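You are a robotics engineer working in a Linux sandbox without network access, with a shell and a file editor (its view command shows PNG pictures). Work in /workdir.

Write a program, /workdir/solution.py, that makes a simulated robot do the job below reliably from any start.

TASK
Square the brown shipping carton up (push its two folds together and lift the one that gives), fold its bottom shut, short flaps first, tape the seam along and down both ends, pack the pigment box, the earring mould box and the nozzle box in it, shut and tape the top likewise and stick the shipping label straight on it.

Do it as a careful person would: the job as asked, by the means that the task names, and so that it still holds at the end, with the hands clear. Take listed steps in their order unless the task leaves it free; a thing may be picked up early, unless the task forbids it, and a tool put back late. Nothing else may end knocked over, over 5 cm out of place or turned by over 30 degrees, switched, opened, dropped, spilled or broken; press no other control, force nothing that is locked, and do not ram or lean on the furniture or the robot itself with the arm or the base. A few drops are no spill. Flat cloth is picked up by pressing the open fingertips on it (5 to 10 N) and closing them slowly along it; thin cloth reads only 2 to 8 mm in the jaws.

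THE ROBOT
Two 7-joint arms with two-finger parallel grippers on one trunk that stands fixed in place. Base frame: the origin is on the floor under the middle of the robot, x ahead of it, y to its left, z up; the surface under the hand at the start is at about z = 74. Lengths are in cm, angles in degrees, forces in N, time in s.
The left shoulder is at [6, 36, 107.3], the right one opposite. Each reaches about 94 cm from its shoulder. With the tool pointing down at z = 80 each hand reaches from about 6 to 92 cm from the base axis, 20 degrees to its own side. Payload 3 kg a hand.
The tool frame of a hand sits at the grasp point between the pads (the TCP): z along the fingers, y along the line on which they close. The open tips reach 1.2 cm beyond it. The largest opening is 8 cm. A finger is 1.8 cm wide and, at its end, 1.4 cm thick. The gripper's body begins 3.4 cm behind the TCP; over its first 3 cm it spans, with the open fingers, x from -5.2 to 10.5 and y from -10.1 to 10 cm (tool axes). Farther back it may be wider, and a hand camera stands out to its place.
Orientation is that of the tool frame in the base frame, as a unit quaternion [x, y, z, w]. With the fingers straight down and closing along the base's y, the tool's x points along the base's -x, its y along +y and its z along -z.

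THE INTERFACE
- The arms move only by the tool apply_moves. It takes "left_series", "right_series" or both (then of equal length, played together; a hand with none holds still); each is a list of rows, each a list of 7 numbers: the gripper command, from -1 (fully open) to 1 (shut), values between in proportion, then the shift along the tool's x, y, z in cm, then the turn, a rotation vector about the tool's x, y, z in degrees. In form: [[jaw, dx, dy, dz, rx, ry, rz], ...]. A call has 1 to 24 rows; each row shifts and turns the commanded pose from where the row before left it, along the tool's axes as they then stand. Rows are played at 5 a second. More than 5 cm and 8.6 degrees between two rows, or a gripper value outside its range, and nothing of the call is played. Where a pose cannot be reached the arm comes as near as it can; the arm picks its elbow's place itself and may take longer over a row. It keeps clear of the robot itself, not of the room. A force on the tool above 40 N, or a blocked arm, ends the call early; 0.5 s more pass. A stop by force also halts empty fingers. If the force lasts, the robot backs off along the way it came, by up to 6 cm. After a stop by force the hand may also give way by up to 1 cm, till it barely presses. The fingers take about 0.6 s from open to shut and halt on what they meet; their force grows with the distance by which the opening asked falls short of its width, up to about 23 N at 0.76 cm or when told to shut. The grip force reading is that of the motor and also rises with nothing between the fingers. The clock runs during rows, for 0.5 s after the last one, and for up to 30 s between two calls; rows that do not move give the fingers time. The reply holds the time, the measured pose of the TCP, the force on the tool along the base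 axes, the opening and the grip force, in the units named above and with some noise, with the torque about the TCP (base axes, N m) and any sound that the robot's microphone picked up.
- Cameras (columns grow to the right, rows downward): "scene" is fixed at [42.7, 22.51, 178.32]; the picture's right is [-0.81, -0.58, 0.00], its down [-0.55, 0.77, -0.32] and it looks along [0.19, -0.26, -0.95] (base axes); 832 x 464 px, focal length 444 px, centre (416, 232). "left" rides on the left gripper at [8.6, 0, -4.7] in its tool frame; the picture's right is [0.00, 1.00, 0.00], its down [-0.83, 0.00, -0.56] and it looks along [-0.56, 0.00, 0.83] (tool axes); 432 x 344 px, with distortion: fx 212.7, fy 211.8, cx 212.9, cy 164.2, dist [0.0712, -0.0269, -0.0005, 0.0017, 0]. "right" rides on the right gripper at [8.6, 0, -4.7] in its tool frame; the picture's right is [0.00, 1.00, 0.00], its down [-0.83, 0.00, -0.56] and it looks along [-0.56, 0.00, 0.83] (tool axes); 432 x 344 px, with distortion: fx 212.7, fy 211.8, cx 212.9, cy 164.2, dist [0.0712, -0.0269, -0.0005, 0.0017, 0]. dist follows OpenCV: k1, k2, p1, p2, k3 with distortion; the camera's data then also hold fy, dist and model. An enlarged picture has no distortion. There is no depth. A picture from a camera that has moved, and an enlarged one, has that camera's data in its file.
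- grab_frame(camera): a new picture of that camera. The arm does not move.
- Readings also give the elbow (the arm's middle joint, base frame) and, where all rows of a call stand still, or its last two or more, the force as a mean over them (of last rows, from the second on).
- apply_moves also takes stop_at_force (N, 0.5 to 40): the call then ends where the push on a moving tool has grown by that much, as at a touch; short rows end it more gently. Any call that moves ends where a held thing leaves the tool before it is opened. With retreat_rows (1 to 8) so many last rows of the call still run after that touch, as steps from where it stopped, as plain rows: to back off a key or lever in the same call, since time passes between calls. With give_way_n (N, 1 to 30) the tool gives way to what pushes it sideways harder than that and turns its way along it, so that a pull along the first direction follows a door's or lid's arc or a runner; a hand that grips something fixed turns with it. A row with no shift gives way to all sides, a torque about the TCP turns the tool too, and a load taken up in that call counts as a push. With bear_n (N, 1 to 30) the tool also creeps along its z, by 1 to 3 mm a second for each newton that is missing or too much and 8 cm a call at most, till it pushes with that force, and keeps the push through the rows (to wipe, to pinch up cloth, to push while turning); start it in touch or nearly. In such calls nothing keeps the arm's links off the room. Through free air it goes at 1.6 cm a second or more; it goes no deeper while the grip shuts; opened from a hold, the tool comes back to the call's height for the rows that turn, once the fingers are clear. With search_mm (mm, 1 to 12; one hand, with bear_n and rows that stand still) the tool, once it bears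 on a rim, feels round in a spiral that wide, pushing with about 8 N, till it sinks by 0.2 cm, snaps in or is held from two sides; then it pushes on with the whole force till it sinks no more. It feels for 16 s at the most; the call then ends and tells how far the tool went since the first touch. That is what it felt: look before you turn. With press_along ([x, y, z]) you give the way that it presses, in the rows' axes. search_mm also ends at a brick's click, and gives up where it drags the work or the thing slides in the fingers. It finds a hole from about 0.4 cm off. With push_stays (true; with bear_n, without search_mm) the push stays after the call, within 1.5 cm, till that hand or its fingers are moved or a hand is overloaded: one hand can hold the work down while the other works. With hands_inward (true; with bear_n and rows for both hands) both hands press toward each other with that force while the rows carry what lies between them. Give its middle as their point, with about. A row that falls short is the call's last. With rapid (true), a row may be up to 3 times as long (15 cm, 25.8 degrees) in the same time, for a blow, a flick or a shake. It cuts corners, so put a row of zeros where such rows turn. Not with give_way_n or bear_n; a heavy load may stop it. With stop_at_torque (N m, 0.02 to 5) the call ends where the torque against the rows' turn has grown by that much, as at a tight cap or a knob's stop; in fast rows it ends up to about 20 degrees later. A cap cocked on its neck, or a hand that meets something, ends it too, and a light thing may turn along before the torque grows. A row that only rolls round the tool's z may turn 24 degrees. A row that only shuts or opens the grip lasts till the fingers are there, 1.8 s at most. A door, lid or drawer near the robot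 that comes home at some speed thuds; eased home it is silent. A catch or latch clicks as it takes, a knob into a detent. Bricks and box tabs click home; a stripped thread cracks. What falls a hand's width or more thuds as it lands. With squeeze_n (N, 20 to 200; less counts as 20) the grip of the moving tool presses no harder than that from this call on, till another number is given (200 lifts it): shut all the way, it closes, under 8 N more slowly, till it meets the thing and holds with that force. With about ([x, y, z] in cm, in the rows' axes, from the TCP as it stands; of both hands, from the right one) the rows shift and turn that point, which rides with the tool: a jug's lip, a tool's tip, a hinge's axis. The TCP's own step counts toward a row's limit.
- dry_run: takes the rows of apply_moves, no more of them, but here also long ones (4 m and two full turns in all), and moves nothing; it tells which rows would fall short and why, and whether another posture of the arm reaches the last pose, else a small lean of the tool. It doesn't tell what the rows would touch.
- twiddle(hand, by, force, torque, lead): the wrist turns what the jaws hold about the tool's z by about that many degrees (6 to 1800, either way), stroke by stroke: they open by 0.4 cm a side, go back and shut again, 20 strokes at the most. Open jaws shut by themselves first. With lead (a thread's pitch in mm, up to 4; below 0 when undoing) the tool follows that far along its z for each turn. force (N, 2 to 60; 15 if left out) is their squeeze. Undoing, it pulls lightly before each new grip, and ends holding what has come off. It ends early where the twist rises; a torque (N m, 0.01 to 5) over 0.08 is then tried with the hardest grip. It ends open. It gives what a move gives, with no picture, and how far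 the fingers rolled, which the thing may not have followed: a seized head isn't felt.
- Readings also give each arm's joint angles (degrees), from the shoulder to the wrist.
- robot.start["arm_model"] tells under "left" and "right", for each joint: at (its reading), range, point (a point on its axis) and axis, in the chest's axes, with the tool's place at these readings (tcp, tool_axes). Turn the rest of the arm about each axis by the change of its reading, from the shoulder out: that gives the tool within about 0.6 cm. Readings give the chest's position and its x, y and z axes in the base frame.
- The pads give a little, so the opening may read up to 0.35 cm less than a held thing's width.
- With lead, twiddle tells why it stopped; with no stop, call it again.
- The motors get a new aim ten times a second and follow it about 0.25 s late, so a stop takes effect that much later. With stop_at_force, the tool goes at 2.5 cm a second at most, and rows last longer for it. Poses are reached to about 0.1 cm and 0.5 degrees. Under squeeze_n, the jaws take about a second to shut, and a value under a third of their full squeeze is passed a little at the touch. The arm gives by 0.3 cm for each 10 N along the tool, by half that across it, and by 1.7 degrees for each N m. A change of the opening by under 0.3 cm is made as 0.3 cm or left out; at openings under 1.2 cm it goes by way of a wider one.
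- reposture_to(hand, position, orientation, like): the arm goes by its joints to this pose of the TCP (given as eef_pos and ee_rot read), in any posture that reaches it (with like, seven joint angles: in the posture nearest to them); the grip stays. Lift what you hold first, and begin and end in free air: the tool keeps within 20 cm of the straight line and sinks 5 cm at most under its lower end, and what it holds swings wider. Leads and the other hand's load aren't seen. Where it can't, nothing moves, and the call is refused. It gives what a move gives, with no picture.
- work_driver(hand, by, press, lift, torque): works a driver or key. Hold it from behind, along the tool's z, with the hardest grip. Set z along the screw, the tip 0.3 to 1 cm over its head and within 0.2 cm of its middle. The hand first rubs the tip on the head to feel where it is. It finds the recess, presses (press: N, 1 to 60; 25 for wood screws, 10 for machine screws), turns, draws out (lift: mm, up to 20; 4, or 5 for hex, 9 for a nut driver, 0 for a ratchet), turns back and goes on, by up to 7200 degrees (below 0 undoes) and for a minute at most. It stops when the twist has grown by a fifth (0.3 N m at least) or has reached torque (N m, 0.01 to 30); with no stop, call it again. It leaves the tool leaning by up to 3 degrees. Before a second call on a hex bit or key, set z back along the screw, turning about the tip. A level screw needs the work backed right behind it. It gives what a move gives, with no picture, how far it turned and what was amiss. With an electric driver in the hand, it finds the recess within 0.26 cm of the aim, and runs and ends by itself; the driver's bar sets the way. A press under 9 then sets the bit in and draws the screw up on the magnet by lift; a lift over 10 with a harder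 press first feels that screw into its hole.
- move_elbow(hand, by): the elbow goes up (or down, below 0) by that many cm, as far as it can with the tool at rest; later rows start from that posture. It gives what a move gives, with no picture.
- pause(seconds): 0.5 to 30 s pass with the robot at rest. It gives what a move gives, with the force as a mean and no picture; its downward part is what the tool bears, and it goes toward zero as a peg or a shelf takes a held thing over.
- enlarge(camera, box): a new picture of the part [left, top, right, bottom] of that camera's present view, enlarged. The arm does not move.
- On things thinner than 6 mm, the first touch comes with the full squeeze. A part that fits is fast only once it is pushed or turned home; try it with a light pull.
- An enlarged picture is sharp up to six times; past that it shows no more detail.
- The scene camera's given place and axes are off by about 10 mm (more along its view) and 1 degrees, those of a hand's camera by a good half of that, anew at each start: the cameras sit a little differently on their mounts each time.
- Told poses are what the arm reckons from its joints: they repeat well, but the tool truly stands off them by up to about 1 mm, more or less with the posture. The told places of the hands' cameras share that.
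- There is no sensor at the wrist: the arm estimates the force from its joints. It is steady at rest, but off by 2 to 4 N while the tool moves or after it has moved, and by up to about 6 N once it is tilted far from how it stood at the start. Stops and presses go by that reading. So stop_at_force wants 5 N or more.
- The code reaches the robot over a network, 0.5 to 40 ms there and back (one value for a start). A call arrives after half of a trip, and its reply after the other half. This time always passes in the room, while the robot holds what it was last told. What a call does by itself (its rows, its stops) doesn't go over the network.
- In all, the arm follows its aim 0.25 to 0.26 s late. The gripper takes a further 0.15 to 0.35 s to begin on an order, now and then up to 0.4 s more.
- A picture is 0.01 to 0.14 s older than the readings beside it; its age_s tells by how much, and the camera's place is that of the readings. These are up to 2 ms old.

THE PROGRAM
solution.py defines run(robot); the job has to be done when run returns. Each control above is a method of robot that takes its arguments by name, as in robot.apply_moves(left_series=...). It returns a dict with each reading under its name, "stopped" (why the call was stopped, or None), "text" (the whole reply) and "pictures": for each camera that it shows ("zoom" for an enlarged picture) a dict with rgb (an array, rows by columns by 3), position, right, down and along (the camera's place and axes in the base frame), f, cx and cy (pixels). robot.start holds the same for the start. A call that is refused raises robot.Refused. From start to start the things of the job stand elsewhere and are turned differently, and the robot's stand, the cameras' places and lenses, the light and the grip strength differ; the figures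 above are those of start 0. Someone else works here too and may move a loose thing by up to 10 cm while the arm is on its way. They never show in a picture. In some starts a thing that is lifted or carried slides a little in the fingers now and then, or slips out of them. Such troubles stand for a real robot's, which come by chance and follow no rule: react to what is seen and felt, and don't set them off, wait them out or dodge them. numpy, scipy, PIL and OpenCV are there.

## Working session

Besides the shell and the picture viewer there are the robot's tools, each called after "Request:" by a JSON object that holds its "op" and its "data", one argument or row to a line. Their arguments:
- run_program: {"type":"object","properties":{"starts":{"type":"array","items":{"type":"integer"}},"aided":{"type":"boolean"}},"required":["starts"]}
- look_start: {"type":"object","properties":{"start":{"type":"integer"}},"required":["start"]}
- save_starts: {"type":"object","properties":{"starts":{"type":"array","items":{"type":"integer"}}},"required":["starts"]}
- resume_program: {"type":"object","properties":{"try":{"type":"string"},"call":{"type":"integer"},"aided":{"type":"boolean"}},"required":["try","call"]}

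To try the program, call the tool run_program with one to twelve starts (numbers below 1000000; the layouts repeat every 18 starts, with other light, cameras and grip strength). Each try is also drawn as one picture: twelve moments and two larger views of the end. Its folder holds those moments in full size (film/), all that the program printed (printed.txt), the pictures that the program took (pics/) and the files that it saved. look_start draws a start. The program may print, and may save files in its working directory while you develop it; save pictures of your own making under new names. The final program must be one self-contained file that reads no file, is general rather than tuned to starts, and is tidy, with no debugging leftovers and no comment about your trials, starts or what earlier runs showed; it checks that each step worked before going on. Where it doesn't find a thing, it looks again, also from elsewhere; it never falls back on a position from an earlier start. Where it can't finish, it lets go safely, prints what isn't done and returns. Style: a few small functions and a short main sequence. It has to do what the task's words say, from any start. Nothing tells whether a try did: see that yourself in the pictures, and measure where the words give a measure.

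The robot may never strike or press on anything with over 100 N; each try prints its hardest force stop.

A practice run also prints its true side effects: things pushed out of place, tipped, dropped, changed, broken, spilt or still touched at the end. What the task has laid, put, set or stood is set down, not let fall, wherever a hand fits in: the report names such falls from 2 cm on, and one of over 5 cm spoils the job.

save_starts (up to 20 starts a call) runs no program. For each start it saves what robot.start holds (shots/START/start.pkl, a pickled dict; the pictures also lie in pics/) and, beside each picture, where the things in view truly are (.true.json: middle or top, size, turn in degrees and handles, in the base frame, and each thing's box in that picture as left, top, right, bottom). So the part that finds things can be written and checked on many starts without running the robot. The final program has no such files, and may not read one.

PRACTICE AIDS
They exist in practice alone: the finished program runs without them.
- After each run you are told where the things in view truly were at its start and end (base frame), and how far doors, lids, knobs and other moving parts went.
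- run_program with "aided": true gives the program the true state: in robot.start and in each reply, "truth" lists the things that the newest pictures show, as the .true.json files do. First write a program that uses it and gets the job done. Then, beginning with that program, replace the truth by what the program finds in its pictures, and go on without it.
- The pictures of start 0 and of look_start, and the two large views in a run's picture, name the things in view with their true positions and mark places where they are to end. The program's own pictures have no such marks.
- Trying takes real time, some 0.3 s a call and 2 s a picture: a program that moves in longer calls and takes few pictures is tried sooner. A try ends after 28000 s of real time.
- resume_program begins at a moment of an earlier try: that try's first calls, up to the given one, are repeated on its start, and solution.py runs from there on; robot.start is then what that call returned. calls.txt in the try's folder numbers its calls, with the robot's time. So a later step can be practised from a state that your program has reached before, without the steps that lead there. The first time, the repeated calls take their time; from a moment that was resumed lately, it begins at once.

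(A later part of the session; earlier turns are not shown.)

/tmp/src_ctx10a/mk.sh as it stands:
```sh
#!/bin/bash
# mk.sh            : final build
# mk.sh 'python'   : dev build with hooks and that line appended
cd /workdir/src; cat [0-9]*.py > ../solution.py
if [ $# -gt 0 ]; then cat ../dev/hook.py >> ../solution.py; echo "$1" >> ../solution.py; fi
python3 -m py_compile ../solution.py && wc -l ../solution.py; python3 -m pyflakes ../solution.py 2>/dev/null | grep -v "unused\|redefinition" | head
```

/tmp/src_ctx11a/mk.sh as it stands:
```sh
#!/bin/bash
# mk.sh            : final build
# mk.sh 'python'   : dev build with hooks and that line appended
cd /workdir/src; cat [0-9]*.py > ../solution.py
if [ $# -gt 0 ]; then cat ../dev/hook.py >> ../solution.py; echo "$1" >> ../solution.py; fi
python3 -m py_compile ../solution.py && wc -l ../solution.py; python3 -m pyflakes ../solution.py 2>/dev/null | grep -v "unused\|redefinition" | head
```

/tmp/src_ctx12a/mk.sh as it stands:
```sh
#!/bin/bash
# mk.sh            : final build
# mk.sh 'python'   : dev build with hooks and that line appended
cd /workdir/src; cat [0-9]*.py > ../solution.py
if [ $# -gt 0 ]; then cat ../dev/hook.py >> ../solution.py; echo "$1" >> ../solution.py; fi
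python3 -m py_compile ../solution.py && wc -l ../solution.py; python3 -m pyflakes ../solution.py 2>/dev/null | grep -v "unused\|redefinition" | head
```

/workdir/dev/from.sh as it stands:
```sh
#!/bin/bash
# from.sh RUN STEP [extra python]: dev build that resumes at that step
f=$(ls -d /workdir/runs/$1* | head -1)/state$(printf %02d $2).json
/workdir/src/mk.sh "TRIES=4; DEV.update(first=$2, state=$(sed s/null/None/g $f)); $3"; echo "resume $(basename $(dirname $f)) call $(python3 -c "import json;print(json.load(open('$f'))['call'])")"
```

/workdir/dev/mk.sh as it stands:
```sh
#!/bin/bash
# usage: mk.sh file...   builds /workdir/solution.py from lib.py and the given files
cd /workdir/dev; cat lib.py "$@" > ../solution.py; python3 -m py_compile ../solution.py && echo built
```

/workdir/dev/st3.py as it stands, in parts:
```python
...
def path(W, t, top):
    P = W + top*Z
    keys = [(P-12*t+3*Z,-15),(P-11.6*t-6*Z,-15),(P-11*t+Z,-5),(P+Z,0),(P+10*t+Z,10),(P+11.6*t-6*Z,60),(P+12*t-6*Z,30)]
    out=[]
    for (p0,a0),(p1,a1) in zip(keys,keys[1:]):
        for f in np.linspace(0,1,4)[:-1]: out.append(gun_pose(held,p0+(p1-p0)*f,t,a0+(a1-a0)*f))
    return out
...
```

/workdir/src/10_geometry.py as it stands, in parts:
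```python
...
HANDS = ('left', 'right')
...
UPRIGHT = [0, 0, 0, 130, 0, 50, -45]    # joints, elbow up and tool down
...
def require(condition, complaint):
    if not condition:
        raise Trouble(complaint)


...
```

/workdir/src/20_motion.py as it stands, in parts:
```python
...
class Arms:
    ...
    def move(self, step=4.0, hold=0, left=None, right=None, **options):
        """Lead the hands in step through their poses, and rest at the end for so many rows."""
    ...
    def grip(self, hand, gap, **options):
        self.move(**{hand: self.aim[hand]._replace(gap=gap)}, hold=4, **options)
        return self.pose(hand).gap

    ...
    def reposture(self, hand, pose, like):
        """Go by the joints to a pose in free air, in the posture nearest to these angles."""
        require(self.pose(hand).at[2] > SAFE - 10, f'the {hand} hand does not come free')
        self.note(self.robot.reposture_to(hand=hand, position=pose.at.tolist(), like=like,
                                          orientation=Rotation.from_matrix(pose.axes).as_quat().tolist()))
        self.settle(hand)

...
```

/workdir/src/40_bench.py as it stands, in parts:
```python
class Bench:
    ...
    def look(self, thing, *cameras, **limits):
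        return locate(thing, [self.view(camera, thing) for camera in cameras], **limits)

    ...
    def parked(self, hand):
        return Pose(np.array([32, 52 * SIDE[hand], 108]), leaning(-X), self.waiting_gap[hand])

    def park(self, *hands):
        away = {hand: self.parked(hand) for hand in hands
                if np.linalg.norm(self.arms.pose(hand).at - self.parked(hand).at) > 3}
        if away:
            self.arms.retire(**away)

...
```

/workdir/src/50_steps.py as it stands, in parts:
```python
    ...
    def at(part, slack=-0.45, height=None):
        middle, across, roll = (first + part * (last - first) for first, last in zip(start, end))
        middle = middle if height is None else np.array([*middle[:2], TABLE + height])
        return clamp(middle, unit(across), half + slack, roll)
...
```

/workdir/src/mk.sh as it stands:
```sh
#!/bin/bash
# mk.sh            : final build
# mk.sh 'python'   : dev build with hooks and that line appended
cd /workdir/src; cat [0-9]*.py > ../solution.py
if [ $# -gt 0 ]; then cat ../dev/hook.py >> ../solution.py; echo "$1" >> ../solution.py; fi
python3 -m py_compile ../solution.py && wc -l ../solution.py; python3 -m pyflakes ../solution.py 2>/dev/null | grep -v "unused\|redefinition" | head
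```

Request:
{"op": "run_program", "data": {
  "starts": [108,117,120,121,122,123,124,125,220],
  "aided": true
}}

```text
start 108: the program ran to its end; ended at 1055 s after 636 calls; force stops 0; side effects: pigment box was let fall 3 cm into its place; picture: runs/120_start108/film.png
truly, at the start (base frame, cm): brown shipping carton middle [59.3, -1.7, 74.2], turned -77.0 degrees; pigment box middle [82.2, -18.4, 75.7], turned 136.0 degrees; brown shipping carton inside top [55.0, -2.7, 81.3], turned -77.0 degrees; earring mould box middle [79.6, -34.5, 75.5], turned -104.0 degrees; nozzle box middle [77.2, 0.9, 75.4], turned -175.0 degrees; shipping label middle [67.2, 40.7, 81.5], turned -118.0 degrees; brown shipping carton back bottom flap middle [54.0, -17.3, 75.1], turned to 0.0 degrees (shut 90.0, open 0.0); brown shipping carton back wall middle [62.4, -15.4, 75.1], turned to 178.0 degrees (shut 90.0, open 0.0); red tape gun middle [63.8, 21.2, 76.9], turned 4.0 degrees; brown shipping carton back top flap middle [70.8, -13.5, 75.1], turned to 0.0 degrees (shut 90.0, open 0.0); label feeder middle [70.3, 39.0, 77.7], turned -118.0 degrees; brown shipping carton left top flap middle [66.7, 3.0, 74.8], turned to 0.0 degrees (shut 90.0, open 0.0); brown shipping carton front bottom flap middle [50.9, -3.6, 74.2], turned to 0.0 degrees (shut 90.0, open 0.0); brown shipping carton left wall middle [58.7, 1.2, 74.8], turned to 2.0 degrees (shut 90.0, open 0.0); brown shipping carton left bottom flap middle [50.6, -0.6, 74.8], turned to 0.0 degrees (shut 90.0, open 0.0); brown shipping carton front top flap middle [67.8, 0.2, 74.2], turned to 0.0 degrees (shut 90.0, open 0.0)
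truly, at the end (base frame, cm): brown shipping carton middle [56.4, -9.5, 79.2], turned 18.0 degrees; shipping label middle [55.4, -13.7, 84.5], turned -72.0 degrees
truly, parts that move: brown shipping carton back bottom flap turns from 90 (shut) to 0 (open) degrees: 0 at the start, -94.8 to 90.8 on the way, 90 at the end; brown shipping carton back wall turns from 90 (shut) to 0 (open) degrees: 178 at the start, 45 to 178 on the way, 90.8 at the end; brown shipping carton back top flap turns from 90 (shut) to 0 (open) degrees: 0 at the start, -95.9 to 90.8 on the way, 90.2 at the end; brown shipping carton left top flap turns from 90 (shut) to 0 (open) degrees: 0 at the start, -0.2 to 109.5 on the way, 89.9 at the end; brown shipping carton front bottom flap turns from 90 (shut) to 0 (open) degrees: 0 at the start, -94.4 to 90.3 on the way, 90 at the end; brown shipping carton left wall turns from 90 (shut) to 0 (open) degrees: 2 at the start, 2 to 135 on the way, 89.2 at the end; brown shipping carton left bottom flap turns from 90 (shut) to 0 (open) degrees: 0 at the start, 0 to 110.3 on the way, 89.7 at the end; brown shipping carton front top flap turns from 90 (shut) to 0 (open) degrees: 0 at the start, -95 to 90.3 on the way, 90.3 at the end
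Trying to pack the pigment box: the pigment box is not in the fingers
Trying to pack the earring mould box: a move was stopped: stopped in row 4 (right hand): the held thing left the tool; the commanded pose is now the measured one
Trying to pack the nozzle box: a move was stopped: stopped in row 6 (left hand): the held thing left the tool; the commanded pose is now the measured one
FINISHED 632

start 117: the program ran to its end; ended at 1070 s after 636 calls; force stops 0; side effects: pigment box was let fall 3 cm into its place; earring mould box was let fall 3 cm into its place; picture: runs/120_start117/film.png
truly, at the start (base frame, cm): brown shipping carton middle [57.6, -15.4, 74.2], turned -102.0 degrees; pigment box middle [77.0, -17.8, 75.7], turned 151.0 degrees; brown shipping carton inside top [53.3, -14.5, 81.3], turned -102.0 degrees; earring mould box middle [80.8, -5.9, 75.5], turned -179.0 degrees; nozzle box middle [68.3, 0.8, 75.4], turned 156.0 degrees; shipping label middle [49.6, 31.8, 81.5], turned -83.0 degrees; brown shipping carton back top flap middle [63.3, -30.8, 75.1], turned to 0.0 degrees (shut 90.0, open 0.0); brown shipping carton back wall middle [54.8, -29.1, 75.1], turned to 178.0 degrees (shut 90.0, open 0.0); red tape gun middle [63.4, 14.9, 76.9], turned 0.0 degrees; brown shipping carton back bottom flap middle [46.4, -27.4, 75.1], turned to 0.0 degrees (shut 90.0, open 0.0); brown shipping carton front top flap middle [66.1, -17.1, 74.2], turned to 0.0 degrees (shut 90.0, open 0.0); brown shipping carton left top flap middle [66.3, -14.1, 74.8], turned to 0.0 degrees (shut 90.0, open 0.0); brown shipping carton left wall middle [58.2, -12.4, 74.8], turned to 2.0 degrees (shut 90.0, open 0.0); brown shipping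 carton front bottom flap middle [49.2, -13.6, 74.2], turned to 0.0 degrees (shut 90.0, open 0.0); brown shipping carton left bottom flap middle [50.2, -10.8, 74.8], turned to 0.0 degrees (shut 90.0, open 0.0); label feeder middle [53.1, 32.2, 77.7], turned -83.0 degrees
truly, at the end (base frame, cm): brown shipping carton middle [60.1, -9.2, 79.2], turned -5.0 degrees; shipping label middle [56.6, -12.6, 84.5], turned -95.0 degrees; label feeder middle [53.1, 32.2, 77.7], turned -83.0 degrees
truly, parts that move: brown shipping carton back top flap turns from 90 (shut) to 0 (open) degrees: 0 at the start, -94 to 90.3 on the way, 90.2 at the end; brown shipping carton back wall turns from 90 (shut) to 0 (open) degrees: 178 at the start, 45 to 178 on the way, 91.2 at the end; brown shipping carton back bottom flap turns from 90 (shut) to 0 (open) degrees: 0 at the start, -93.4 to 90.3 on the way, 90 at the end; brown shipping carton front top flap turns from 90 (shut) to 0 (open) degrees: 0 at the start, -94.7 to 90.3 on the way, 90.3 at the end; brown shipping carton left top flap turns from 90 (shut) to 0 (open) degrees: 0 at the start, -0.3 to 108.5 on the way, 89.9 at the end; brown shipping carton left wall turns from 90 (shut) to 0 (open) degrees: 2 at the start, 2 to 135 on the way, 88.8 at the end; brown shipping carton front bottom flap turns from 90 (shut) to 0 (open) degrees: 0 at the start, -94.7 to 90.3 on the way, 90 at the end; brown shipping carton left bottom flap turns from 90 (shut) to 0 (open) degrees: 0 at the start, 0 to 108.4 on the way, 89.7 at the end
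Trying to pack the earring mould box: the earring mould box is not in the fingers
FINISHED 632

start 120: the program ran to its end; ended at 1000 s after 603 calls; force stops 0; side effects: none; picture: runs/120_start120/film.png
truly, at the start (base frame, cm): brown shipping carton middle [52.0, -11.1, 74.2], turned -86.0 degrees; pigment box middle [77.6, -11.7, 75.7], turned 134.0 degrees; brown shipping carton inside top [47.6, -11.4, 81.3], turned -86.0 degrees; earring mould box middle [72.0, -26.4, 75.5], turned 59.0 degrees; nozzle box middle [76.1, 0.5, 75.4], turned 14.0 degrees; shipping label middle [59.2, 32.6, 81.5], turned -102.0 degrees; brown shipping carton back top flap middle [61.6, -24.4, 75.1], turned to 0.0 degrees (shut 90.0, open 0.0); red tape gun middle [60.5, 14.8, 76.9], turned -8.0 degrees; brown shipping carton back wall middle [53.0, -25.0, 75.1], turned to 178.0 degrees (shut 90.0, open 0.0); label feeder middle [62.6, 31.8, 77.7], turned -102.0 degrees; brown shipping carton back bottom flap middle [44.4, -25.7, 75.1], turned to 0.0 degrees (shut 90.0, open 0.0); brown shipping carton front top flap middle [60.6, -10.5, 74.2], turned to 0.0 degrees (shut 90.0, open 0.0); brown shipping carton left top flap middle [60.0, -7.5, 74.8], turned to 0.0 degrees (shut 90.0, open 0.0); brown shipping carton left wall middle [51.8, -8.1, 74.8], turned to 2.0 degrees (shut 90.0, open 0.0); brown shipping carton front bottom flap middle [43.4, -11.7, 74.2], turned to 0.0 degrees (shut 90.0, open 0.0); brown shipping carton left bottom flap middle [43.6, -8.7, 74.8], turned to 0.0 degrees (shut 90.0, open 0.0)
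truly, at the end (base frame, cm): brown shipping carton middle [56.7, -9.0, 79.2], turned 18.0 degrees; shipping label middle [55.1, -13.4, 84.5], turned -72.0 degrees
truly, parts that move: brown shipping carton back top flap turns from 90 (shut) to 0 (open) degrees: 0 at the start, -95.2 to 90.9 on the way, 90.2 at the end; brown shipping carton back wall turns from 90 (shut) to 0 (open) degrees: 178 at the start, 45 to 178 on the way, 90.1 at the end; brown shipping carton back bottom flap turns from 90 (shut) to 0 (open) degrees: 0 at the start, -94.7 to 90.9 on the way, 90 at the end; brown shipping carton front top flap turns from 90 (shut) to 0 (open) degrees: 0 at the start, -94.3 to 90.3 on the way, 90.3 at the end; brown shipping carton left top flap turns from 90 (shut) to 0 (open) degrees: 0 at the start, -0.6 to 110 on the way, 89.9 at the end; brown shipping carton left wall turns from 90 (shut) to 0 (open) degrees: 2 at the start, 2 to 135 on the way, 89.9 at the end; brown shipping carton front bottom flap turns from 90 (shut) to 0 (open) degrees: 0 at the start, -96 to 90.3 on the way, 90 at the end; brown shipping carton left bottom flap turns from 90 (shut) to 0 (open) degrees: 0 at the start, 0 to 111 on the way, 89.7 at the end
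Trying to pack the earring mould box: the earring mould box is not in the fingers
FINISHED 598

start 121: the program ran to its end; ended at 1010 s after 601 calls; force stops 0; side effects: po pigments was dropped, not set down; pigment box was let fall 27 cm into its place; earring mould box was let fall 3 cm into its place; nozzle box was let fall 3 cm into its place; picture: runs/120_start121/film.png
truly, at the start (base frame, cm): brown shipping carton middle [54.6, -20.7, 74.2], turned -66.0 degrees; pigment box middle [79.3, -19.1, 75.7], turned -82.0 degrees; brown shipping carton inside top [50.5, -22.4, 81.3], turned -66.0 degrees; earring mould box middle [79.3, -44.3, 75.5], turned -103.0 degrees; nozzle box middle [67.6, -1.1, 75.4], turned -71.0 degrees; shipping label middle [60.4, 27.5, 81.5], turned -71.0 degrees; red tape gun middle [63.6, 12.7, 76.9], turned -2.0 degrees; label feeder middle [63.8, 28.7, 77.7], turned -71.0 degrees; brown shipping carton left bottom flap middle [45.8, -21.2, 74.8], turned to 0.0 degrees (shut 90.0, open 0.0); brown shipping carton front bottom flap middle [46.6, -24.1, 74.2], turned to 0.0 degrees (shut 90.0, open 0.0); brown shipping carton back bottom flap middle [52.2, -36.9, 75.1], turned to 0.0 degrees (shut 90.0, open 0.0); brown shipping carton left wall middle [53.3, -17.9, 74.8], turned to 2.0 degrees (shut 90.0, open 0.0); brown shipping carton back wall middle [60.1, -33.5, 75.1], turned to 178.0 degrees (shut 90.0, open 0.0); brown shipping carton left top flap middle [60.9, -14.6, 74.8], turned to 0.0 degrees (shut 90.0, open 0.0); brown shipping carton front top flap middle [62.5, -17.2, 74.2], turned to 0.0 degrees (shut 90.0, open 0.0); brown shipping carton back top flap middle [68.1, -30.0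, 75.1], turned to 0.0 degrees (shut 90.0, open 0.0)
truly, at the end (base frame, cm): brown shipping carton middle [57.9, -9.9, 79.2], turned 11.0 degrees; shipping label middle [55.8, -13.7, 84.5], turned -78.0 degrees
truly, parts that move: brown shipping carton left bottom flap turns from 90 (shut) to 0 (open) degrees: 0 at the start, 0 to 109.6 on the way, 89.7 at the end; brown shipping carton front bottom flap turns from 90 (shut) to 0 (open) degrees: 0 at the start, -93.9 to 90.3 on the way, 90 at the end; brown shipping carton back bottom flap turns from 90 (shut) to 0 (open) degrees: 0 at the start, -94.1 to 90.4 on the way, 90 at the end; brown shipping carton left wall turns from 90 (shut) to 0 (open) degrees: 2 at the start, 2 to 135 on the way, 88.5 at the end; brown shipping carton back wall turns from 90 (shut) to 0 (open) degrees: 178 at the start, 45 to 178 on the way, 91.5 at the end; brown shipping carton left top flap turns from 90 (shut) to 0 (open) degrees: 0 at the start, -0.2 to 108.4 on the way, 89.9 at the end; brown shipping carton front top flap turns from 90 (shut) to 0 (open) degrees: 0 at the start, -93.5 to 90.3 on the way, 90.3 at the end; brown shipping carton back top flap turns from 90 (shut) to 0 (open) degrees: 0 at the start, -94.9 to 90.7 on the way, 90.2 at the end
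Trying to pack the pigment box: a move was stopped: stopped in row 13 (right hand): the held thing left the tool; the commanded pose is now the measured one
FINISHED 597

start 122: the program ran to its end; ended at 1014 s after 601 calls; force stops 0; side effects: pigment box was let fall 3 cm into its place; earring mould box was let fall 3 cm into its place; picture: runs/120_start122/film.png
truly, at the start (base frame, cm): brown shipping carton middle [63.2, -21.3, 74.2], turned -108.0 degrees; pigment box middle [82.6, -34.3, 75.7], turned 45.0 degrees; brown shipping carton inside top [58.9, -20.0, 81.3], turned -108.0 degrees; earring mould box middle [77.8, -49.1, 75.5], turned 125.0 degrees; nozzle box middle [86.5, -12.1, 75.4], turned -35.0 degrees; shipping label middle [71.4, 24.3, 81.5], turned -67.0 degrees; brown shipping carton back bottom flap middle [50.7, -32.0, 75.1], turned to 0.0 degrees (shut 90.0, open 0.0); red tape gun middle [69.0, 6.6, 76.9], turned 11.0 degrees; brown shipping carton left bottom flap middle [56.2, -15.9, 74.8], turned to 0.0 degrees (shut 90.0, open 0.0); brown shipping carton back wall middle [58.9, -34.6, 75.1], turned to 178.0 degrees (shut 90.0, open 0.0); brown shipping carton front bottom flap middle [55.0, -18.7, 74.2], turned to 0.0 degrees (shut 90.0, open 0.0); brown shipping carton left wall middle [64.1, -18.4, 74.8], turned to 2.0 degrees (shut 90.0, open 0.0); brown shipping carton back top flap middle [67.2, -37.3, 75.1], turned to 0.0 degrees (shut 90.0, open 0.0); label feeder middle [74.7, 25.7, 77.7], turned -67.0 degrees; brown shipping carton front top flap middle [71.4, -23.9, 74.2], turned to 0.0 degrees (shut 90.0, open 0.0); brown shipping carton left top flap middle [72.0, -21.0, 74.8],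 turned to 0.0 degrees (shut 90.0, open 0.0)
truly, at the end (base frame, cm): brown shipping carton middle [55.5, -11.4, 79.2], turned 18.0 degrees; shipping label middle [54.1, -15.6, 84.5], turned -73.0 degrees; brown shipping carton left top flap middle [51.5, -20.2, 83.9], turned to 89.9 degrees (shut 90.0, open 0.0); brown shipping carton left wall middle [48.1, -21.4, 79.2], turned to 89.1 degrees (shut 90.0, open 0.0)
truly, parts that move: brown shipping carton back bottom flap turns from 90 (shut) to 0 (open) degrees: 0 at the start, -96 to 90.8 on the way, 90 at the end; brown shipping carton left bottom flap turns from 90 (shut) to 0 (open) degrees: 0 at the start, 0 to 109.8 on the way, 89.7 at the end; brown shipping carton back wall turns from 90 (shut) to 0 (open) degrees: 178 at the start, 45 to 178 on the way, 90.9 at the end; brown shipping carton front bottom flap turns from 90 (shut) to 0 (open) degrees: 0 at the start, -94.7 to 90.3 on the way, 90 at the end; brown shipping carton left wall turns from 90 (shut) to 0 (open) degrees: 2 at the start, 2 to 135 on the way, 89.1 at the end; brown shipping carton back top flap turns from 90 (shut) to 0 (open) degrees: 0 at the start, -94.6 to 90.8 on the way, 90.2 at the end; brown shipping carton front top flap turns from 90 (shut) to 0 (open) degrees: 0 at the start, -94.4 to 90.3 on the way, 90.3 at the end; brown shipping carton left top flap turns from 90 (shut) to 0 (open) degrees: 0 at the start, -0.1 to 109.6 on the way, 89.9 at the end
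FINISHED 597

start 123: the program ran to its end; ended at 1076 s after 665 calls; force stops 1, the hardest at 40 N; side effects: po label is still touched; pigment box was let fall 3 cm into its place; earring mould box was let fall 4 cm into its place; picture: runs/120_start123/film.png
truly, at the start (base frame, cm): brown shipping carton middle [53.9, -3.2, 74.2], turned -112.0 degrees; pigment box middle [74.2, -8.1, 75.7], turned 24.0 degrees; brown shipping carton inside top [49.8, -1.5, 81.3], turned -112.0 degrees; earring mould box middle [69.7, -23.7, 75.5], turned -65.0 degrees; nozzle box middle [74.6, 4.0, 75.4], turned -57.0 degrees; shipping label middle [51.4, 38.5, 81.5], turned -87.0 degrees; red tape gun middle [65.0, 18.4, 76.9], turned -4.0 degrees; label feeder middle [55.0, 38.7, 77.7], turned -87.0 degrees; brown shipping carton back wall middle [48.7, -16.2, 75.1], turned to 178.0 degrees (shut 90.0, open 0.0); brown shipping carton back top flap middle [56.7, -19.4, 75.1], turned to 0.0 degrees (shut 90.0, open 0.0); brown shipping carton back bottom flap middle [40.7, -12.9, 75.1], turned to 0.0 degrees (shut 90.0, open 0.0); brown shipping carton front top flap middle [61.9, -6.4, 74.2], turned to 0.0 degrees (shut 90.0, open 0.0); brown shipping carton left wall middle [55.0, -0.4, 74.8], turned to 2.0 degrees (shut 90.0, open 0.0); brown shipping carton left top flap middle [62.7, -3.4, 74.8], turned to 0.0 degrees (shut 90.0, open 0.0); brown shipping carton front bottom flap middle [45.9, 0.0, 74.2], turned to 0.0 degrees (shut 90.0, open 0.0); brown shipping carton left bottom flap middle [47.4, 2.7, 74.8], turned to 0.0 degrees (shut 90.0, open 0.0)
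truly, at the end (base frame, cm): brown shipping carton middle [56.2, -8.8, 79.2], turned 18.0 degrees; shipping label middle [32.3, 56.0, 103.3], turned 180.0 degrees; label feeder middle [54.9, 38.7, 77.7], turned -87.0 degrees
truly, parts that move: brown shipping carton back wall turns from 90 (shut) to 0 (open) degrees: 178 at the start, 45 to 178 on the way, 90.4 at the end; brown shipping carton back top flap turns from 90 (shut) to 0 (open) degrees: 0 at the start, -94.8 to 90.9 on the way, 90.3 at the end; brown shipping carton back bottom flap turns from 90 (shut) to 0 (open) degrees: 0 at the start, -95.4 to 90.8 on the way, 90 at the end; brown shipping carton front top flap turns from 90 (shut) to 0 (open) degrees: 0 at the start, -94.4 to 90.3 on the way, 90.3 at the end; brown shipping carton left wall turns from 90 (shut) to 0 (open) degrees: 2 at the start, 2 to 135 on the way, 89.6 at the end; brown shipping carton left top flap turns from 90 (shut) to 0 (open) degrees: 0 at the start, -0.1 to 108.2 on the way, 89.9 at the end; brown shipping carton front bottom flap turns from 90 (shut) to 0 (open) degrees: 0 at the start, -94.8 to 90.3 on the way, 90 at the end; brown shipping carton left bottom flap turns from 90 (shut) to 0 (open) degrees: 0 at the start, 0 to 109.7 on the way, 89.7 at the end
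Trying to take the label: a move was stopped: stopped in row 1 (left hand): the force on the tool passed its limit at 40 N (the readings are from after the stop); the commanded pose is now the measured one
Trying to take the label: the label is not to be seen
Trying to take the label: the label is not to be seen
Trying to take the label: the label is not to be seen
Trying to take the label: the label is not to be seen
FAILED take the label

start 124: the program ran to its end; ended at 961 s after 579 calls; force stops 0; side effects: pigment box was let fall 3 cm into its place; picture: runs/120_start124/film.png
truly, at the start (base frame, cm): brown shipping carton middle [59.6, -19.7, 74.2], turned -96.0 degrees; pigment box middle [82.0, -11.9, 75.7], turned -19.0 degrees; brown shipping carton inside top [55.2, -19.2, 81.3], turned -96.0 degrees; earring mould box middle [79.8, -43.4, 75.5], turned -178.0 degrees; nozzle box middle [77.7, -31.3, 75.4], turned 72.0 degrees; shipping label middle [69.6, 27.0, 81.5], turned -52.0 degrees; red tape gun middle [65.5, 7.1, 76.9], turned 3.0 degrees; label feeder middle [72.4, 29.2, 77.7], turned -52.0 degrees; brown shipping carton back bottom flap middle [49.6, -32.7, 75.1], turned to 0.0 degrees (shut 90.0, open 0.0); brown shipping carton back wall middle [58.1, -33.6, 75.1], turned to 178.0 degrees (shut 90.0, open 0.0); brown shipping carton back top flap middle [66.7, -34.5, 75.1], turned to 0.0 degrees (shut 90.0, open 0.0); brown shipping carton front bottom flap middle [51.1, -18.8, 74.2], turned to 0.0 degrees (shut 90.0, open 0.0); brown shipping carton left wall middle [60.0, -16.7, 74.8], turned to 2.0 degrees (shut 90.0, open 0.0); brown shipping carton left bottom flap middle [51.8, -15.8, 74.8],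 turned to 0.0 degrees (shut 90.0, open 0.0); brown shipping carton left top flap middle [68.2, -17.6, 74.8], turned to 0.0 degrees (shut 90.0, open 0.0); brown shipping carton front top flap middle [68.2, -20.6, 74.2], turned to 0.0 degrees (shut 90.0, open 0.0)
truly, at the end (base frame, cm): brown shipping carton middle [53.4, -10.1, 79.2], turned 19.0 degrees; shipping label middle [51.6, -14.2, 84.5], turned -72.0 degrees; brown shipping carton left top flap middle [49.6, -18.9, 83.9], turned to 89.9 degrees (shut 90.0, open 0.0)
truly, parts that move: brown shipping carton back bottom flap turns from 90 (shut) to 0 (open) degrees: 0 at the start, -94.8 to 90.7 on the way, 90 at the end; brown shipping carton back wall turns from 90 (shut) to 0 (open) degrees: 178 at the start, 45 to 178 on the way, 91.5 at the end; brown shipping carton back top flap turns from 90 (shut) to 0 (open) degrees: 0 at the start, -94 to 90.7 on the way, 90.2 at the end; brown shipping carton front bottom flap turns from 90 (shut) to 0 (open) degrees: 0 at the start, -95.1 to 90.3 on the way, 90 at the end; brown shipping carton left wall turns from 90 (shut) to 0 (open) degrees: 2 at the start, 2 to 135 on the way, 88.5 at the end; brown shipping carton left bottom flap turns from 90 (shut) to 0 (open) degrees: 0 at the start, 0 to 109.1 on the way, 89.7 at the end; brown shipping carton left top flap turns from 90 (shut) to 0 (open) degrees: 0 at the start, -0.1 to 109.4 on the way, 89.9 at the end; brown shipping carton front top flap turns from 90 (shut) to 0 (open) degrees: 0 at the start, -95.2 to 90.3 on the way, 90.3 at the end
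FINISHED 575

start 125: the program ran to its end; ended at 1032 s after 620 calls; force stops 0; side effects: pigment box was let fall 3 cm into its place; earring mould box was let fall 2 cm into its place; picture: runs/120_start125/film.png
truly, at the start (base frame, cm): brown shipping carton middle [44.0, 2.7, 74.2], turned -83.0 degrees; pigment box middle [69.3, -3.6, 75.7], turned -138.0 degrees; brown shipping carton inside top [39.6, 2.1, 81.3], turned -83.0 degrees; earring mould box middle [67.7, -19.6, 75.5], turned 143.0 degrees; nozzle box middle [64.1, 10.1, 75.4], turned 170.0 degrees; shipping label middle [48.6, 42.5, 81.5], turned -94.0 degrees; brown shipping carton back top flap middle [54.3, -10.2, 75.1], turned to 0.0 degrees (shut 90.0, open 0.0); label feeder middle [52.1, 42.2, 77.7], turned -94.0 degrees; red tape gun middle [59.4, 26.0, 76.9], turned -5.0 degrees; leaflet middle [88.5, -3.3, 87.3], turned -85.0 degrees; brown shipping carton back wall middle [45.7, -11.2, 75.1], turned to 178.0 degrees (shut 90.0, open 0.0); brown shipping carton front top flap middle [52.6, 3.7, 74.2], turned to 0.0 degrees (shut 90.0, open 0.0); brown shipping carton left top flap middle [51.8, 6.7, 74.8], turned to 0.0 degrees (shut 90.0, open 0.0); brown shipping carton back bottom flap middle [37.1, -12.3, 75.1], turned to 0.0 degrees (shut 90.0, open 0.0); brown shipping carton left wall middle [43.6, 5.7, 74.8], turned to 2.0 degrees (shut 90.0, open 0.0); brown shipping carton front bottom flap middle [35.4, 1.6, 74.2], turned to 0.0 degrees (shut 90.0, open 0.0)
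truly, at the end (base frame, cm): brown shipping carton middle [49.2, -9.7, 79.2], turned 18.0 degrees; shipping label middle [47.7, -13.9, 84.5], turned -72.0 degrees; label feeder middle [52.1, 42.3, 77.7], turned -94.0 degrees; brown shipping carton left top flap middle [45.2, -18.6, 83.9], turned to 89.9 degrees (shut 90.0, open 0.0); brown shipping carton left wall middle [41.8, -19.7, 79.2], turned to 89.1 degrees (shut 90.0, open 0.0); brown shipping carton back top flap middle [52.7, -19.9, 84.3], turned to 90.2 degrees (shut 90.0, open 0.0)
truly, parts that move: brown shipping carton back top flap turns from 90 (shut) to 0 (open) degrees: 0 at the start, -94.3 to 90.8 on the way, 90.2 at the end; brown shipping carton back wall turns from 90 (shut) to 0 (open) degrees: 178 at the start, 45 to 178 on the way, 90.9 at the end; brown shipping carton front top flap turns from 90 (shut) to 0 (open) degrees: 0 at the start, -95.6 to 90.3 on the way, 90.3 at the end; brown shipping carton left top flap turns from 90 (shut) to 0 (open) degrees: 0 at the start, -0.2 to 109.2 on the way, 89.9 at the end; brown shipping carton back bottom flap turns from 90 (shut) to 0 (open) degrees: 0 at the start, -95.5 to 90.8 on the way, 90 at the end; brown shipping carton left wall turns from 90 (shut) to 0 (open) degrees: 2 at the start, 2 to 135 on the way, 89.1 at the end; brown shipping carton front bottom flap turns from 90 (shut) to 0 (open) degrees: 0 at the start, -94.7 to 90.3 on the way, 90 at the end; brown shipping carton left bottom flap turns from 90 (shut) to 0 (open) degrees: 0 at the start, 0 to 110.1 on the way, 89.7 at the end
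FINISHED 613

start 220: the program ran to its end; ended at 1042 s after 611 calls; force stops 0; side effects: pigment box was let fall 3 cm into its place; earring mould box was let fall 2 cm into its place; picture: runs/120_start220/film.png
truly, at the start (base frame, cm): brown shipping carton middle [58.5, -15.3, 74.2], turned -77.0 degrees; pigment box middle [83.0, -12.2, 75.7], turned 79.0 degrees; brown shipping carton inside top [54.2, -16.3, 81.3], turned -77.0 degrees; earring mould box middle [85.4, -32.0, 75.5], turned -9.0 degrees; nozzle box middle [79.3, -2.0, 75.4], turned -169.0 degrees; shipping label middle [66.6, 38.1, 81.5], turned -64.0 degrees; red tape gun middle [68.0, 17.7, 76.9], turned -4.0 degrees; brown shipping carton back bottom flap middle [53.1, -30.8, 75.1], turned to 0.0 degrees (shut 90.0, open 0.0); brown shipping carton back wall middle [61.6, -29.0, 75.1], turned to 178.0 degrees (shut 90.0, open 0.0); label feeder middle [69.8, 39.6, 77.7], turned -64.0 degrees; brown shipping carton back top flap middle [70.0, -27.1, 75.1], turned to 0.0 degrees (shut 90.0, open 0.0); brown shipping carton front bottom flap middle [50.1, -17.2, 74.2], turned to 0.0 degrees (shut 90.0, open 0.0); brown shipping carton left bottom flap middle [49.8, -14.2, 74.8], turned to 0.0 degrees (shut 90.0, open 0.0); brown shipping carton left wall middle [57.9, -12.4, 74.8], turned to 2.0 degrees (shut 90.0, open 0.0); brown shipping carton front top flap middle [67.0, -13.4, 74.2], turned to 0.0 degrees (shut 90.0, open 0.0); brown shipping carton left top flap middle [65.9, -10.6, 74.8], turned to 0.0 degrees (shut 90.0, open 0.0)
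truly, at the end (base frame, cm): brown shipping carton middle [57.4, -9.6, 79.2], turned 11.0 degrees; shipping label middle [55.0, -13.5, 84.5], turned -80.0 degrees
truly, parts that move: brown shipping carton back bottom flap turns from 90 (shut) to 0 (open) degrees: 0 at the start, -94.1 to 90.6 on the way, 90 at the end; brown shipping carton back wall turns from 90 (shut) to 0 (open) degrees: 178 at the start, 45 to 178 on the way, 92.7 at the end; brown shipping carton back top flap turns from 90 (shut) to 0 (open) degrees: 0 at the start, -94.5 to 90.6 on the way, 90.2 at the end; brown shipping carton front bottom flap turns from 90 (shut) to 0 (open) degrees: 0 at the start, -95.1 to 90.3 on the way, 90 at the end; brown shipping carton left bottom flap turns from 90 (shut) to 0 (open) degrees: 0 at the start, 0 to 108.6 on the way, 89.7 at the end; brown shipping carton left wall turns from 90 (shut) to 0 (open) degrees: 2 at the start, 2 to 135 on the way, 87.3 at the end; brown shipping carton front top flap turns from 90 (shut) to 0 (open) degrees: 0 at the start, -94.5 to 90.3 on the way, 90.3 at the end; brown shipping carton left top flap turns from 90 (shut) to 0 (open) degrees: 0 at the start, -0.3 to 108.8 on the way, 89.9 at the end
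Trying to tape the bottom: a move was stopped: stopped in row 5 (right hand): the held thing left the tool; the commanded pose is now the measured one
FINISHED 607
```

```bash
cd /workdir; python3 dev/sum.py 120_ | grep -v "^==\|FINISHED" | cut -c1-170; for s in 121 108 220; do grep "roller held" runs/120_start$s/log.txt | cut -c18- | awk '{printf "%s; ", $0} END {print ""}' | sed 's/  */ /g' | fold -w 4000; done
```

```text
##### 120_start108
Trying to pack the pigment box: the pigment box is not in the fingers
   . 360 rise:281  stopped in row 4 (right hand): the held thing left the tool
Trying to pack the earring mould box: a move was stopped: stopped in row 4 (right hand): the held thing left the tool
   . 410 rise:281  stopped in row 6 (left hand): the held thing left the tool
Trying to pack the nozzle box: a move was stopped: stopped in row 6 (left hand): the held thing left the tool
carton 0:[59,-3,-77] 1:[62,-14,-77] 2:[59,-22,90] 3:[59,-16,18] 8:[59,-16,23] 12:[58,-9,24] 15:[59,-16,18]
##### 120_start117
Trying to pack the earring mould box: the earring mould box is not in the fingers
carton 0:[57,-16,-102] 1:[55,-27,-102] 2:[54,-18,89] 3:[58,-16,18] 8:[58,-16,25] 12:[57,-12,25] 13:[53,-13,23] 15:[59,-16,17] 19:[59,-17,21] 21:[60,-17,-5]
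##### 120_start120
Trying to pack the earring mould box: the earring mould box is not in the fingers
carton 0:[51,-11,-86] 1:[53,-23,-86] 2:[52,-18,91] 3:[58,-16,18] 8:[58,-16,23] 12:[53,-18,21] 13:[49,-18,21] 15:[59,-16,18]
##### 120_start121
   . 308 travel:286  heard: thud stopped in row 13 (right hand): the held thing left the tool
Trying to pack the pigment box: a move was stopped: stopped in row 13 (right hand): the held thing left the tool
carton 0:[52,-19,-66] 1:[59,-32,-66] 2:[59,-31,-76] 2:[54,-23,90] 3:[59,-17,18] 12:[54,-17,16] 13:[53,-16,20] 14:[54,-22,18] 15:[60,-17,17] 21:[59,-17,11]
##### 120_start122
   . 293 reach_for:1276 r[ 3 -3 -2]
carton 0:[63,-24,-108] 2:[60,-24,90] 3:[58,-18,18] 8:[58,-18,23] 14:[58,-33,14] 15:[58,-18,17] 19:[58,-18,22] 21:[58,-18,18]
##### 120_start123
   . 46 square_up:764 r[-6 -7 19]
  L41 earring q0.00 [ 70 -24 -65] err [ 0.09 -0.24  0.01]
   . 573 grip:277  stopped in row 1 (left hand): the force on the tool passed its limit at 40 N 
Trying to take the label: a move was stopped: stopped in row 1 (left hand): the force on the tool passed its limit at 40 N 
  L75 label q0.33 [51 39  3] err [  4.74 -10.86 -40.29]
Trying to take the label: the label is not to be seen
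  L79 label q0.33 [51 39  3] err [  4.64 -10.86 -40.29]
Trying to take the label: the label is not to be seen
  L83 label q0.35 [51 39  3] err [  4.74 -10.86 -40.29]
Trying to take the label: the label is not to be seen
  L87 label q0.33 [51 39  3] err [  4.74 -10.86 -40.29]
Trying to take the label: the label is not to be seen
FAILED take the label
carton 0:[55,-2,-111] 1:[49,-15,-112] 2:[55,-12,89] 3:[55,-12,18] 8:[55,-12,31] 10:[55,-12,22] 15:[58,-16,17] 19:[58,-16,23] 21:[58,-16,17]
##### 120_start124
   . 46 square_up:764 r[-6 -3 18]
  L43 nozzle  q0.68 [ 78 -31  66] err [ 0.12 -0.04 -6.15]
carton 0:[60,-22,-98] 1:[58,-32,-96] 2:[56,-25,90] 3:[56,-17,18] 8:[56,-17,28] 15:[56,-17,16] 19:[56,-17,27] 21:[56,-17,18]
##### 120_start125
   . 46 square_up:764 r[-2 -6 19]
  L41 earring q0.52 [ 68 -20 -38] err [-0.06 -0.03 -1.38]
carton 0:[43,3,-83] 1:[45,-9,-83] 2:[49,-12,90] 3:[50,-12,18] 8:[50,-12,38] 10:[51,-13,16] 13:[46,-14,15] 15:[52,-16,17] 19:[52,-16,33] 21:[52,-16,18]
##### 120_start220
   . 178 tape_seam:1212  heard: thud stopped in row 5 (right hand): the held thing left the tool
Trying to tape the bottom: a move was stopped: stopped in row 5 (right hand): the held thing left the tool
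carton 0:[58,-17,-79] 1:[61,-27,-77] 2:[59,-16,89] 3:[60,-17,18] 8:[60,-18,23] 15:[57,-18,19] 16:[59,-17,15] 19:[59,-17,22] 21:[59,-17,10]
306 grip:277 pigment [ 0.16 -0.02 2.3 ] z 1.8 g 4.37; 307 rise:281 pigment [ 0.23 -0.01 2.37] z 30.6 g 4.37; 339 grip:277 earring [0.19 0.1 2.11] z 1.5 g 4.62; 340 rise:281 earring [0.26 0.01 2.13] z 30.9 g 4.62; 341 travel:286 earring [ 0.26 -0. 2.11] z 27.8 g 4.62; 345 lower_into:1305 pigment [1.26 4.1 7.67] z 3.3 g 4.62; 345 lower_into:1305 earring [ 0.29 -0.06 2.17] z 8.8 g 4.62; 346 lower_into:1306 pigment [3.62 4.12 4.39] z 3.4 g 4.62; 346 lower_into:1306 earring [ 0.19 -0.05 2.12] z 5.7 g 4.62; 347 grip:277 pigment [3.7 4.15 4.77] z 3.3 g 5.83; 347 grip:277 earring [-0.08 -2.82 5. ] z 3.1 g 5.83; 381 reach_for:1276 nozzle [0.14 0.05 4.02] z 1.4 g 6.01; 382 reach_for:1277 nozzle [0.17 0.01 1.99] z 1.4 g 6.01; 383 grip:277 nozzle [ 0.2 -0.07 1.99] z 1.4 g 3.84; 384 rise:281 nozzle [0.15 0. 1.98] z 31.1 g 3.84; 385 travel:286 nozzle [0.11 0.03 2. ] z 28.0 g 3.84; 389 lower_into:1305 nozzle [0.22 0.07 2.06] z 9.0 g 3.84; 390 lower_into:1306 pigment [ 5.69 -4.13 4.79] z 3.3 g 3.84; 390 lower_into:1306 nozzle [0.14 0.04 2.03] z 6.0 g 3.84; 391 grip:277 pigment [ 5.67 -4.15 4.92] z 3.3 g 5.05; 391 grip:277 nozzle [0.35 2.42 5.47] z 2.7 g 5.05; 
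332 grip:277 pigment [-0.11 0.15 1.7 ] z 1.7 g 4.72; 333 rise:281 pigment [-0.13 0.18 1.61] z 31.1 g 4.72; 334 travel:286 pigment [-0.2 0.14 1.88] z 28.1 g 4.58; 338 lower_into:1305 pigment [-0.15 0.15 1.81] z 9.2 g 4.58; 339 lower_into:1306 pigment [-0.18 0.13 1.84] z 5.8 g 4.58; 340 grip:277 pigment [-1.03 0.62 5.56] z 2.5 g 5.81; 359 grip:277 earring [ 0.22 -0.07 2.02] z 1.5 g 4.65; 381 grip:277 earring [ 0.15 -0.1 2. ] z 1.5 g 4.65; 382 rise:281 earring [ 0.14 -0.07 2.01] z 30.9 g 4.65; 383 travel:286 earring [0.18 0.07 2.01] z 27.9 g 4.65; 387 lower_into:1305 earring [0.21 0.07 1.98] z 9.0 g 4.65; 388 lower_into:1306 earring [0.14 0.09 1.99] z 5.6 g 4.65; 389 grip:277 earring [0.26 0.05 5.81] z 2.2 g 5.88; 407 reach_for:1276 nozzle [-0.22 -0.01 3.78] z 1.4 g 5.95; 408 reach_for:1277 nozzle [0.01 0.15 1.79] z 1.4 g 5.95; 409 grip:277 nozzle [-0.07 -0.07 1.78] z 1.4 g 3.88; 431 reach_for:1276 nozzle [-0.31 0.03 3.91] z 1.4 g 5.98; 432 reach_for:1277 nozzle [-0.11 0.01 1.98] z 1.4 g 5.98; 433 grip:277 nozzle [-0.11 -0.07 1.94] z 1.4 g 3.88; 434 rise:281 nozzle [-0.15 -0.04 1.95] z 30.8 g 3.88; 435 travel:286 nozzle [-0.21 0.02 1.96] z 28.0 g 3.88; 439 lower_into:1305 nozzle [-0.11 -0.03 1.89] z 9.1 g 3.88; 440 lower_into:1306 pigment [-0.82 0.37 5.87] z 2.5 g 3.88; 440 lower_into:1306 nozzle [-0.2 0.01 1.97] z 6.4 g 3.88; 441 grip:277 pigment [-0.8 0.38 5.91] z 2.5 g 5.08; 441 grip:277 nozzle [-0.28 -0.03 2.81] z 5.6 g 5.08; 
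305 reach_for:1276 pigment [0.18 0.36 4.15] z 1.7 g 6.49; 306 reach_for:1277 pigment [0.06 0.05 2.12] z 1.7 g 6.49; 306 reach_for:1277 nozzle [-6.95 4.5 2.34] z 1.4 g 6.49; 307 grip:277 pigment [0.06 0.14 2.04] z 1.8 g 4.47; 307 grip:277 nozzle [-6.96 4.5 2.38] z 1.4 g 4.47; 308 rise:281 pigment [0.04 0.18 2.06] z 30.5 g 4.47; 309 travel:286 pigment [0.1 0.16 2.11] z 27.9 g 4.47; 313 lower_into:1305 pigment [0.11 0.12 2.11] z 8.9 g 4.47; 314 lower_into:1306 pigment [0.1 0.09 2.09] z 5.5 g 4.47; 315 grip:277 pigment [0.14 0.29 5.47] z 2.5 g 5.65; 335 grip:277 earring [-0.11 0.02 2.04] z 1.5 g 4.66; 336 rise:281 earring [-0.17 0.04 1.99] z 30.8 g 4.66; 337 travel:286 earring [-0.16 0.02 2.07] z 27.9 g 4.66; 341 lower_into:1305 earring [-0.14 0.12 2.05] z 9.0 g 4.66; 342 lower_into:1306 earring [-0.16 0.03 2. ] z 5.6 g 4.66; 343 grip:277 earring [-0.49 -0.08 5.77] z 2.2 g 5.87; 377 reach_for:1276 nozzle [-0.27 0.18 3.75] z 1.4 g 6.01; 378 reach_for:1277 nozzle [-0.05 0.03 1.76] z 1.4 g 6.01; 379 grip:277 nozzle [-0.05 0.04 1.76] z 1.4 g 3.89; 380 rise:281 nozzle [-0.04 0. 1.76] z 30.9 g 3.89; 381 travel:286 nozzle [-0.03 0.07 1.83] z 28.2 g 3.89; 385 lower_into:1305 pigment [-1.84 0.2 8.52] z 2.5 g 3.89; 385 lower_into:1305 nozzle [0.03 0.04 1.82] z 9.2 g 3.89; 386 lower_into:1306 pigment [0.26 0.23 5.79] z 2.5 g 3.89; 386 lower_into:1306 nozzle [0.02 0.05 1.79] z 6.5 g 3.89; 387 grip:277 pigment [0.28 0.22 5.87] z 2.5 g 5.1; 387 grip:277 nozzle [-0.1 0.09 2.77] z 5.6 g 5.1; 
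```

```bash
cd /workdir; grep -A12 "== 21" runs/120_start123/log.txt | cut -c1-200; awk '$1>=565 && $1<=578' runs/120_start123/joints.txt; sed -n 567,576p runs/120_start123/calls.txt; for r in 106_start15 107_start15 ; do ls -d runs/$r* 2>/dev/null; done; grep -h "take_label\|grip:" runs/1[01]*_start{15,33}/joints.txt | tail -16
```

```text
== 21 take the label call 549 t 901
  L68 label q1.00 [52 38  3] err [ 0.26 -0.05 -0.36] 
  L69 carton q0.93 [ 58 -16  23  90  89  88  83  86] err [ 0.04 -0.07 -0.59] 
  L70 carton q0.96 [ 58 -16  17  89  82  89  84  86] err [ 0.08 -0.07 -0.52] 
  L71 label q0.99 [51 39  3] err [-0.06  0.04 -0.29] 
   . 572 take_label:1384 l[-5 -2  2]
   . 573 grip:277  stopped in row 1 (left hand): the force on the tool passed its limit at 40 N (the readings are from after the stop); the commanded pose is now the measured one
Trying to take the label: a move was stopped: stopped in row 1 (left hand): the force on the tool passed its limit at 40 N (the readings are from after the stop); the commanded pose is now the measure
  L72 carton q0.95 [ 59 -16  18  89  81  89  84  86] err [ 0.08 -0.07 -0.48] 
  L73 label q0.05 [51 39  3] err [ 19.34 -17.46   2.71] 
  L74 label q0.19 [51 39  3] err [ 19.34 -17.46   2.71] 
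  L75 label q0.33 [51 39  3] err [  4.74 -10.86 -40.29] 
Trying to take the label: the label is not to be seen
565 travel:286 -23 -46 -7 157 -5 68 -26 | -11 -48 -17 157 -13 70 -18 |
566 reposture:292 -30 -45 0 157 0 68 -31 | -11 -48 -17 157 -13 70 -18 |
567 reposture:292 -30 -45 0 157 0 68 -31 | -31 -46 0 157 0 68 -31 |
568 reposture:292 -18 -14 9 142 71 38 18 | -31 -46 0 157 0 68 -31 |
569 take_label:1381 -16 -12 6 158 94 35 -11 | -31 -46 0 157 0 68 -31 |
571 take_label:1383 -17 7 4 157 113 40 -40 | -31 -46 0 157 0 68 -31 |
572 take_label:1384 -16 8 4 153 111 38 -36 | -31 -46 0 157 0 68 -31 |
573 grip:277 -16 7 4 153 111 38 -36 | -31 -46 0 157 0 68 -31 |
574 back_off:1449 -17 4 3 156 108 39 -34 | -31 -46 0 155 0 71 -31 |
575 rise:281 -19 -34 4 160 67 43 18 | -31 -46 0 155 0 71 -31 |
576 travel:286 -31 -46 0 157 0 68 -31 | -31 -46 0 155 0 71 -31 |
577 reposture:292 -31 -46 0 157 0 68 -31 | -31 -46 0 155 0 71 -31 |
578 travel:286 5 -14 24 126 16 57 -45 | -2 -25 -5 136 11 65 -79 |
567 927.5 s reposture_to
568 929.9 s reposture_to
569 931.4 s apply_moves
570 931.4 s grab_frame
571 933.4 s apply_moves
572 935.5 s apply_moves
573 936.6 s apply_moves
574 937.5 s apply_moves
575 939.2 s apply_moves
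576 942.8 s apply_moves
runs/106_start15
414 grip:268 10 66 22 61 -25 56 -11 | -31 -45 0 157 0 68 -31 |
422 grip:268 10 44 42 106 -42 45 -84 | -31 -45 0 157 0 68 -31 |
439 grip:268 -31 -45 0 157 0 68 -31 | 41 -2 -9 151 -1 30 -78 |
441 grip:268 -31 -45 0 157 0 68 -31 | 35 2 -13 145 0 32 -86 |
525 grip:268 -30 -46 0 157 0 68 -31 | 20 66 37 73 -64 50 84 |
531 measure_grip:1098 6 13 12 85 34 67 -74 | -38 59 70 80 19 73 72 |
533 measure_grip:1098 13 -8 18 117 15 33 -20 | -38 59 70 80 19 73 72 |
567 grip:268 -31 -46 0 157 0 68 -31 | -101 -71 134 74 42 41 36 |
582 take_label:1341 -16 -11 5 157 93 36 -11 | -31 -46 0 157 0 68 -31 |
584 take_label:1343 -17 7 3 157 113 40 -40 | -31 -46 0 157 0 68 -31 |
585 take_label:1344 -16 8 4 153 111 38 -37 | -31 -46 0 157 0 68 -31 |
586 grip:268 -16 8 4 153 111 39 -37 | -31 -46 0 157 0 68 -31 |
587 take_label:1346 -15 -10 4 156 93 35 -11 | -31 -46 0 157 0 68 -31 |
588 take_label:1346 -15 -12 4 155 89 35 -6 | -31 -46 0 157 0 68 -31 |
589 take_label:1347 -15 -17 5 154 81 36 3 | -31 -46 0 157 0 68 -31 |
606 grip:268 10 39 42 113 -115 41 -120 | 37 39 -16 93 26 75 -158 |grep: runs/1[01]*_start33/joints.txt: No such file or directory
```

```bash
cd /workdir; python3 - <<'EOF'
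import sys; sys.path.insert(0,'dev'); from ed import sub
sub('50', "for angle in np.linspace(105, 137, 7)])", "for angle in range(105, 136, 5)])")
sub('70', "def take_label(bench):\n", "def peel_label(bench):\n")
sub('70', """    arms.grip('left', 0, squeeze_n=200)
    arms.move(0.5, left=[at(0.3, 3""", """    bench.label_grip, bench.waiting_gap['left'] = (way, grip), 0
    arms.grip('left', 0, squeeze_n=200)
    arms.move(0.5, left=[at(0.3, 3""")
sub('70', """    arms.reposture('left', bench.parked('left')._replace(gap=0), UPRIGHT)
    require(not bench.look(label, 'scene', within=1), 'the label stayed on the feeder')
    bench.label_grip, bench.waiting_gap['left'] = (way, grip), 0
""", """    arms.reposture('left', bench.parked('left'), UPRIGHT)


def take_label(bench):
    if bench.label_grip is None or bench.look(bench.label, 'scene', within=1):
        peel_label(bench)
    require(not bench.look(bench.label, 'scene', within=1), 'the label stayed on the feeder')
""")
sub('70', """def take_label(bench):
    if bench""", """def take_label(bench):
    bench.park(*HANDS)
    if bench""")
EOF
dev/from.sh 120_start123 21
```

```text
1612 ../solution.py
resume 120_start123 call 549
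```

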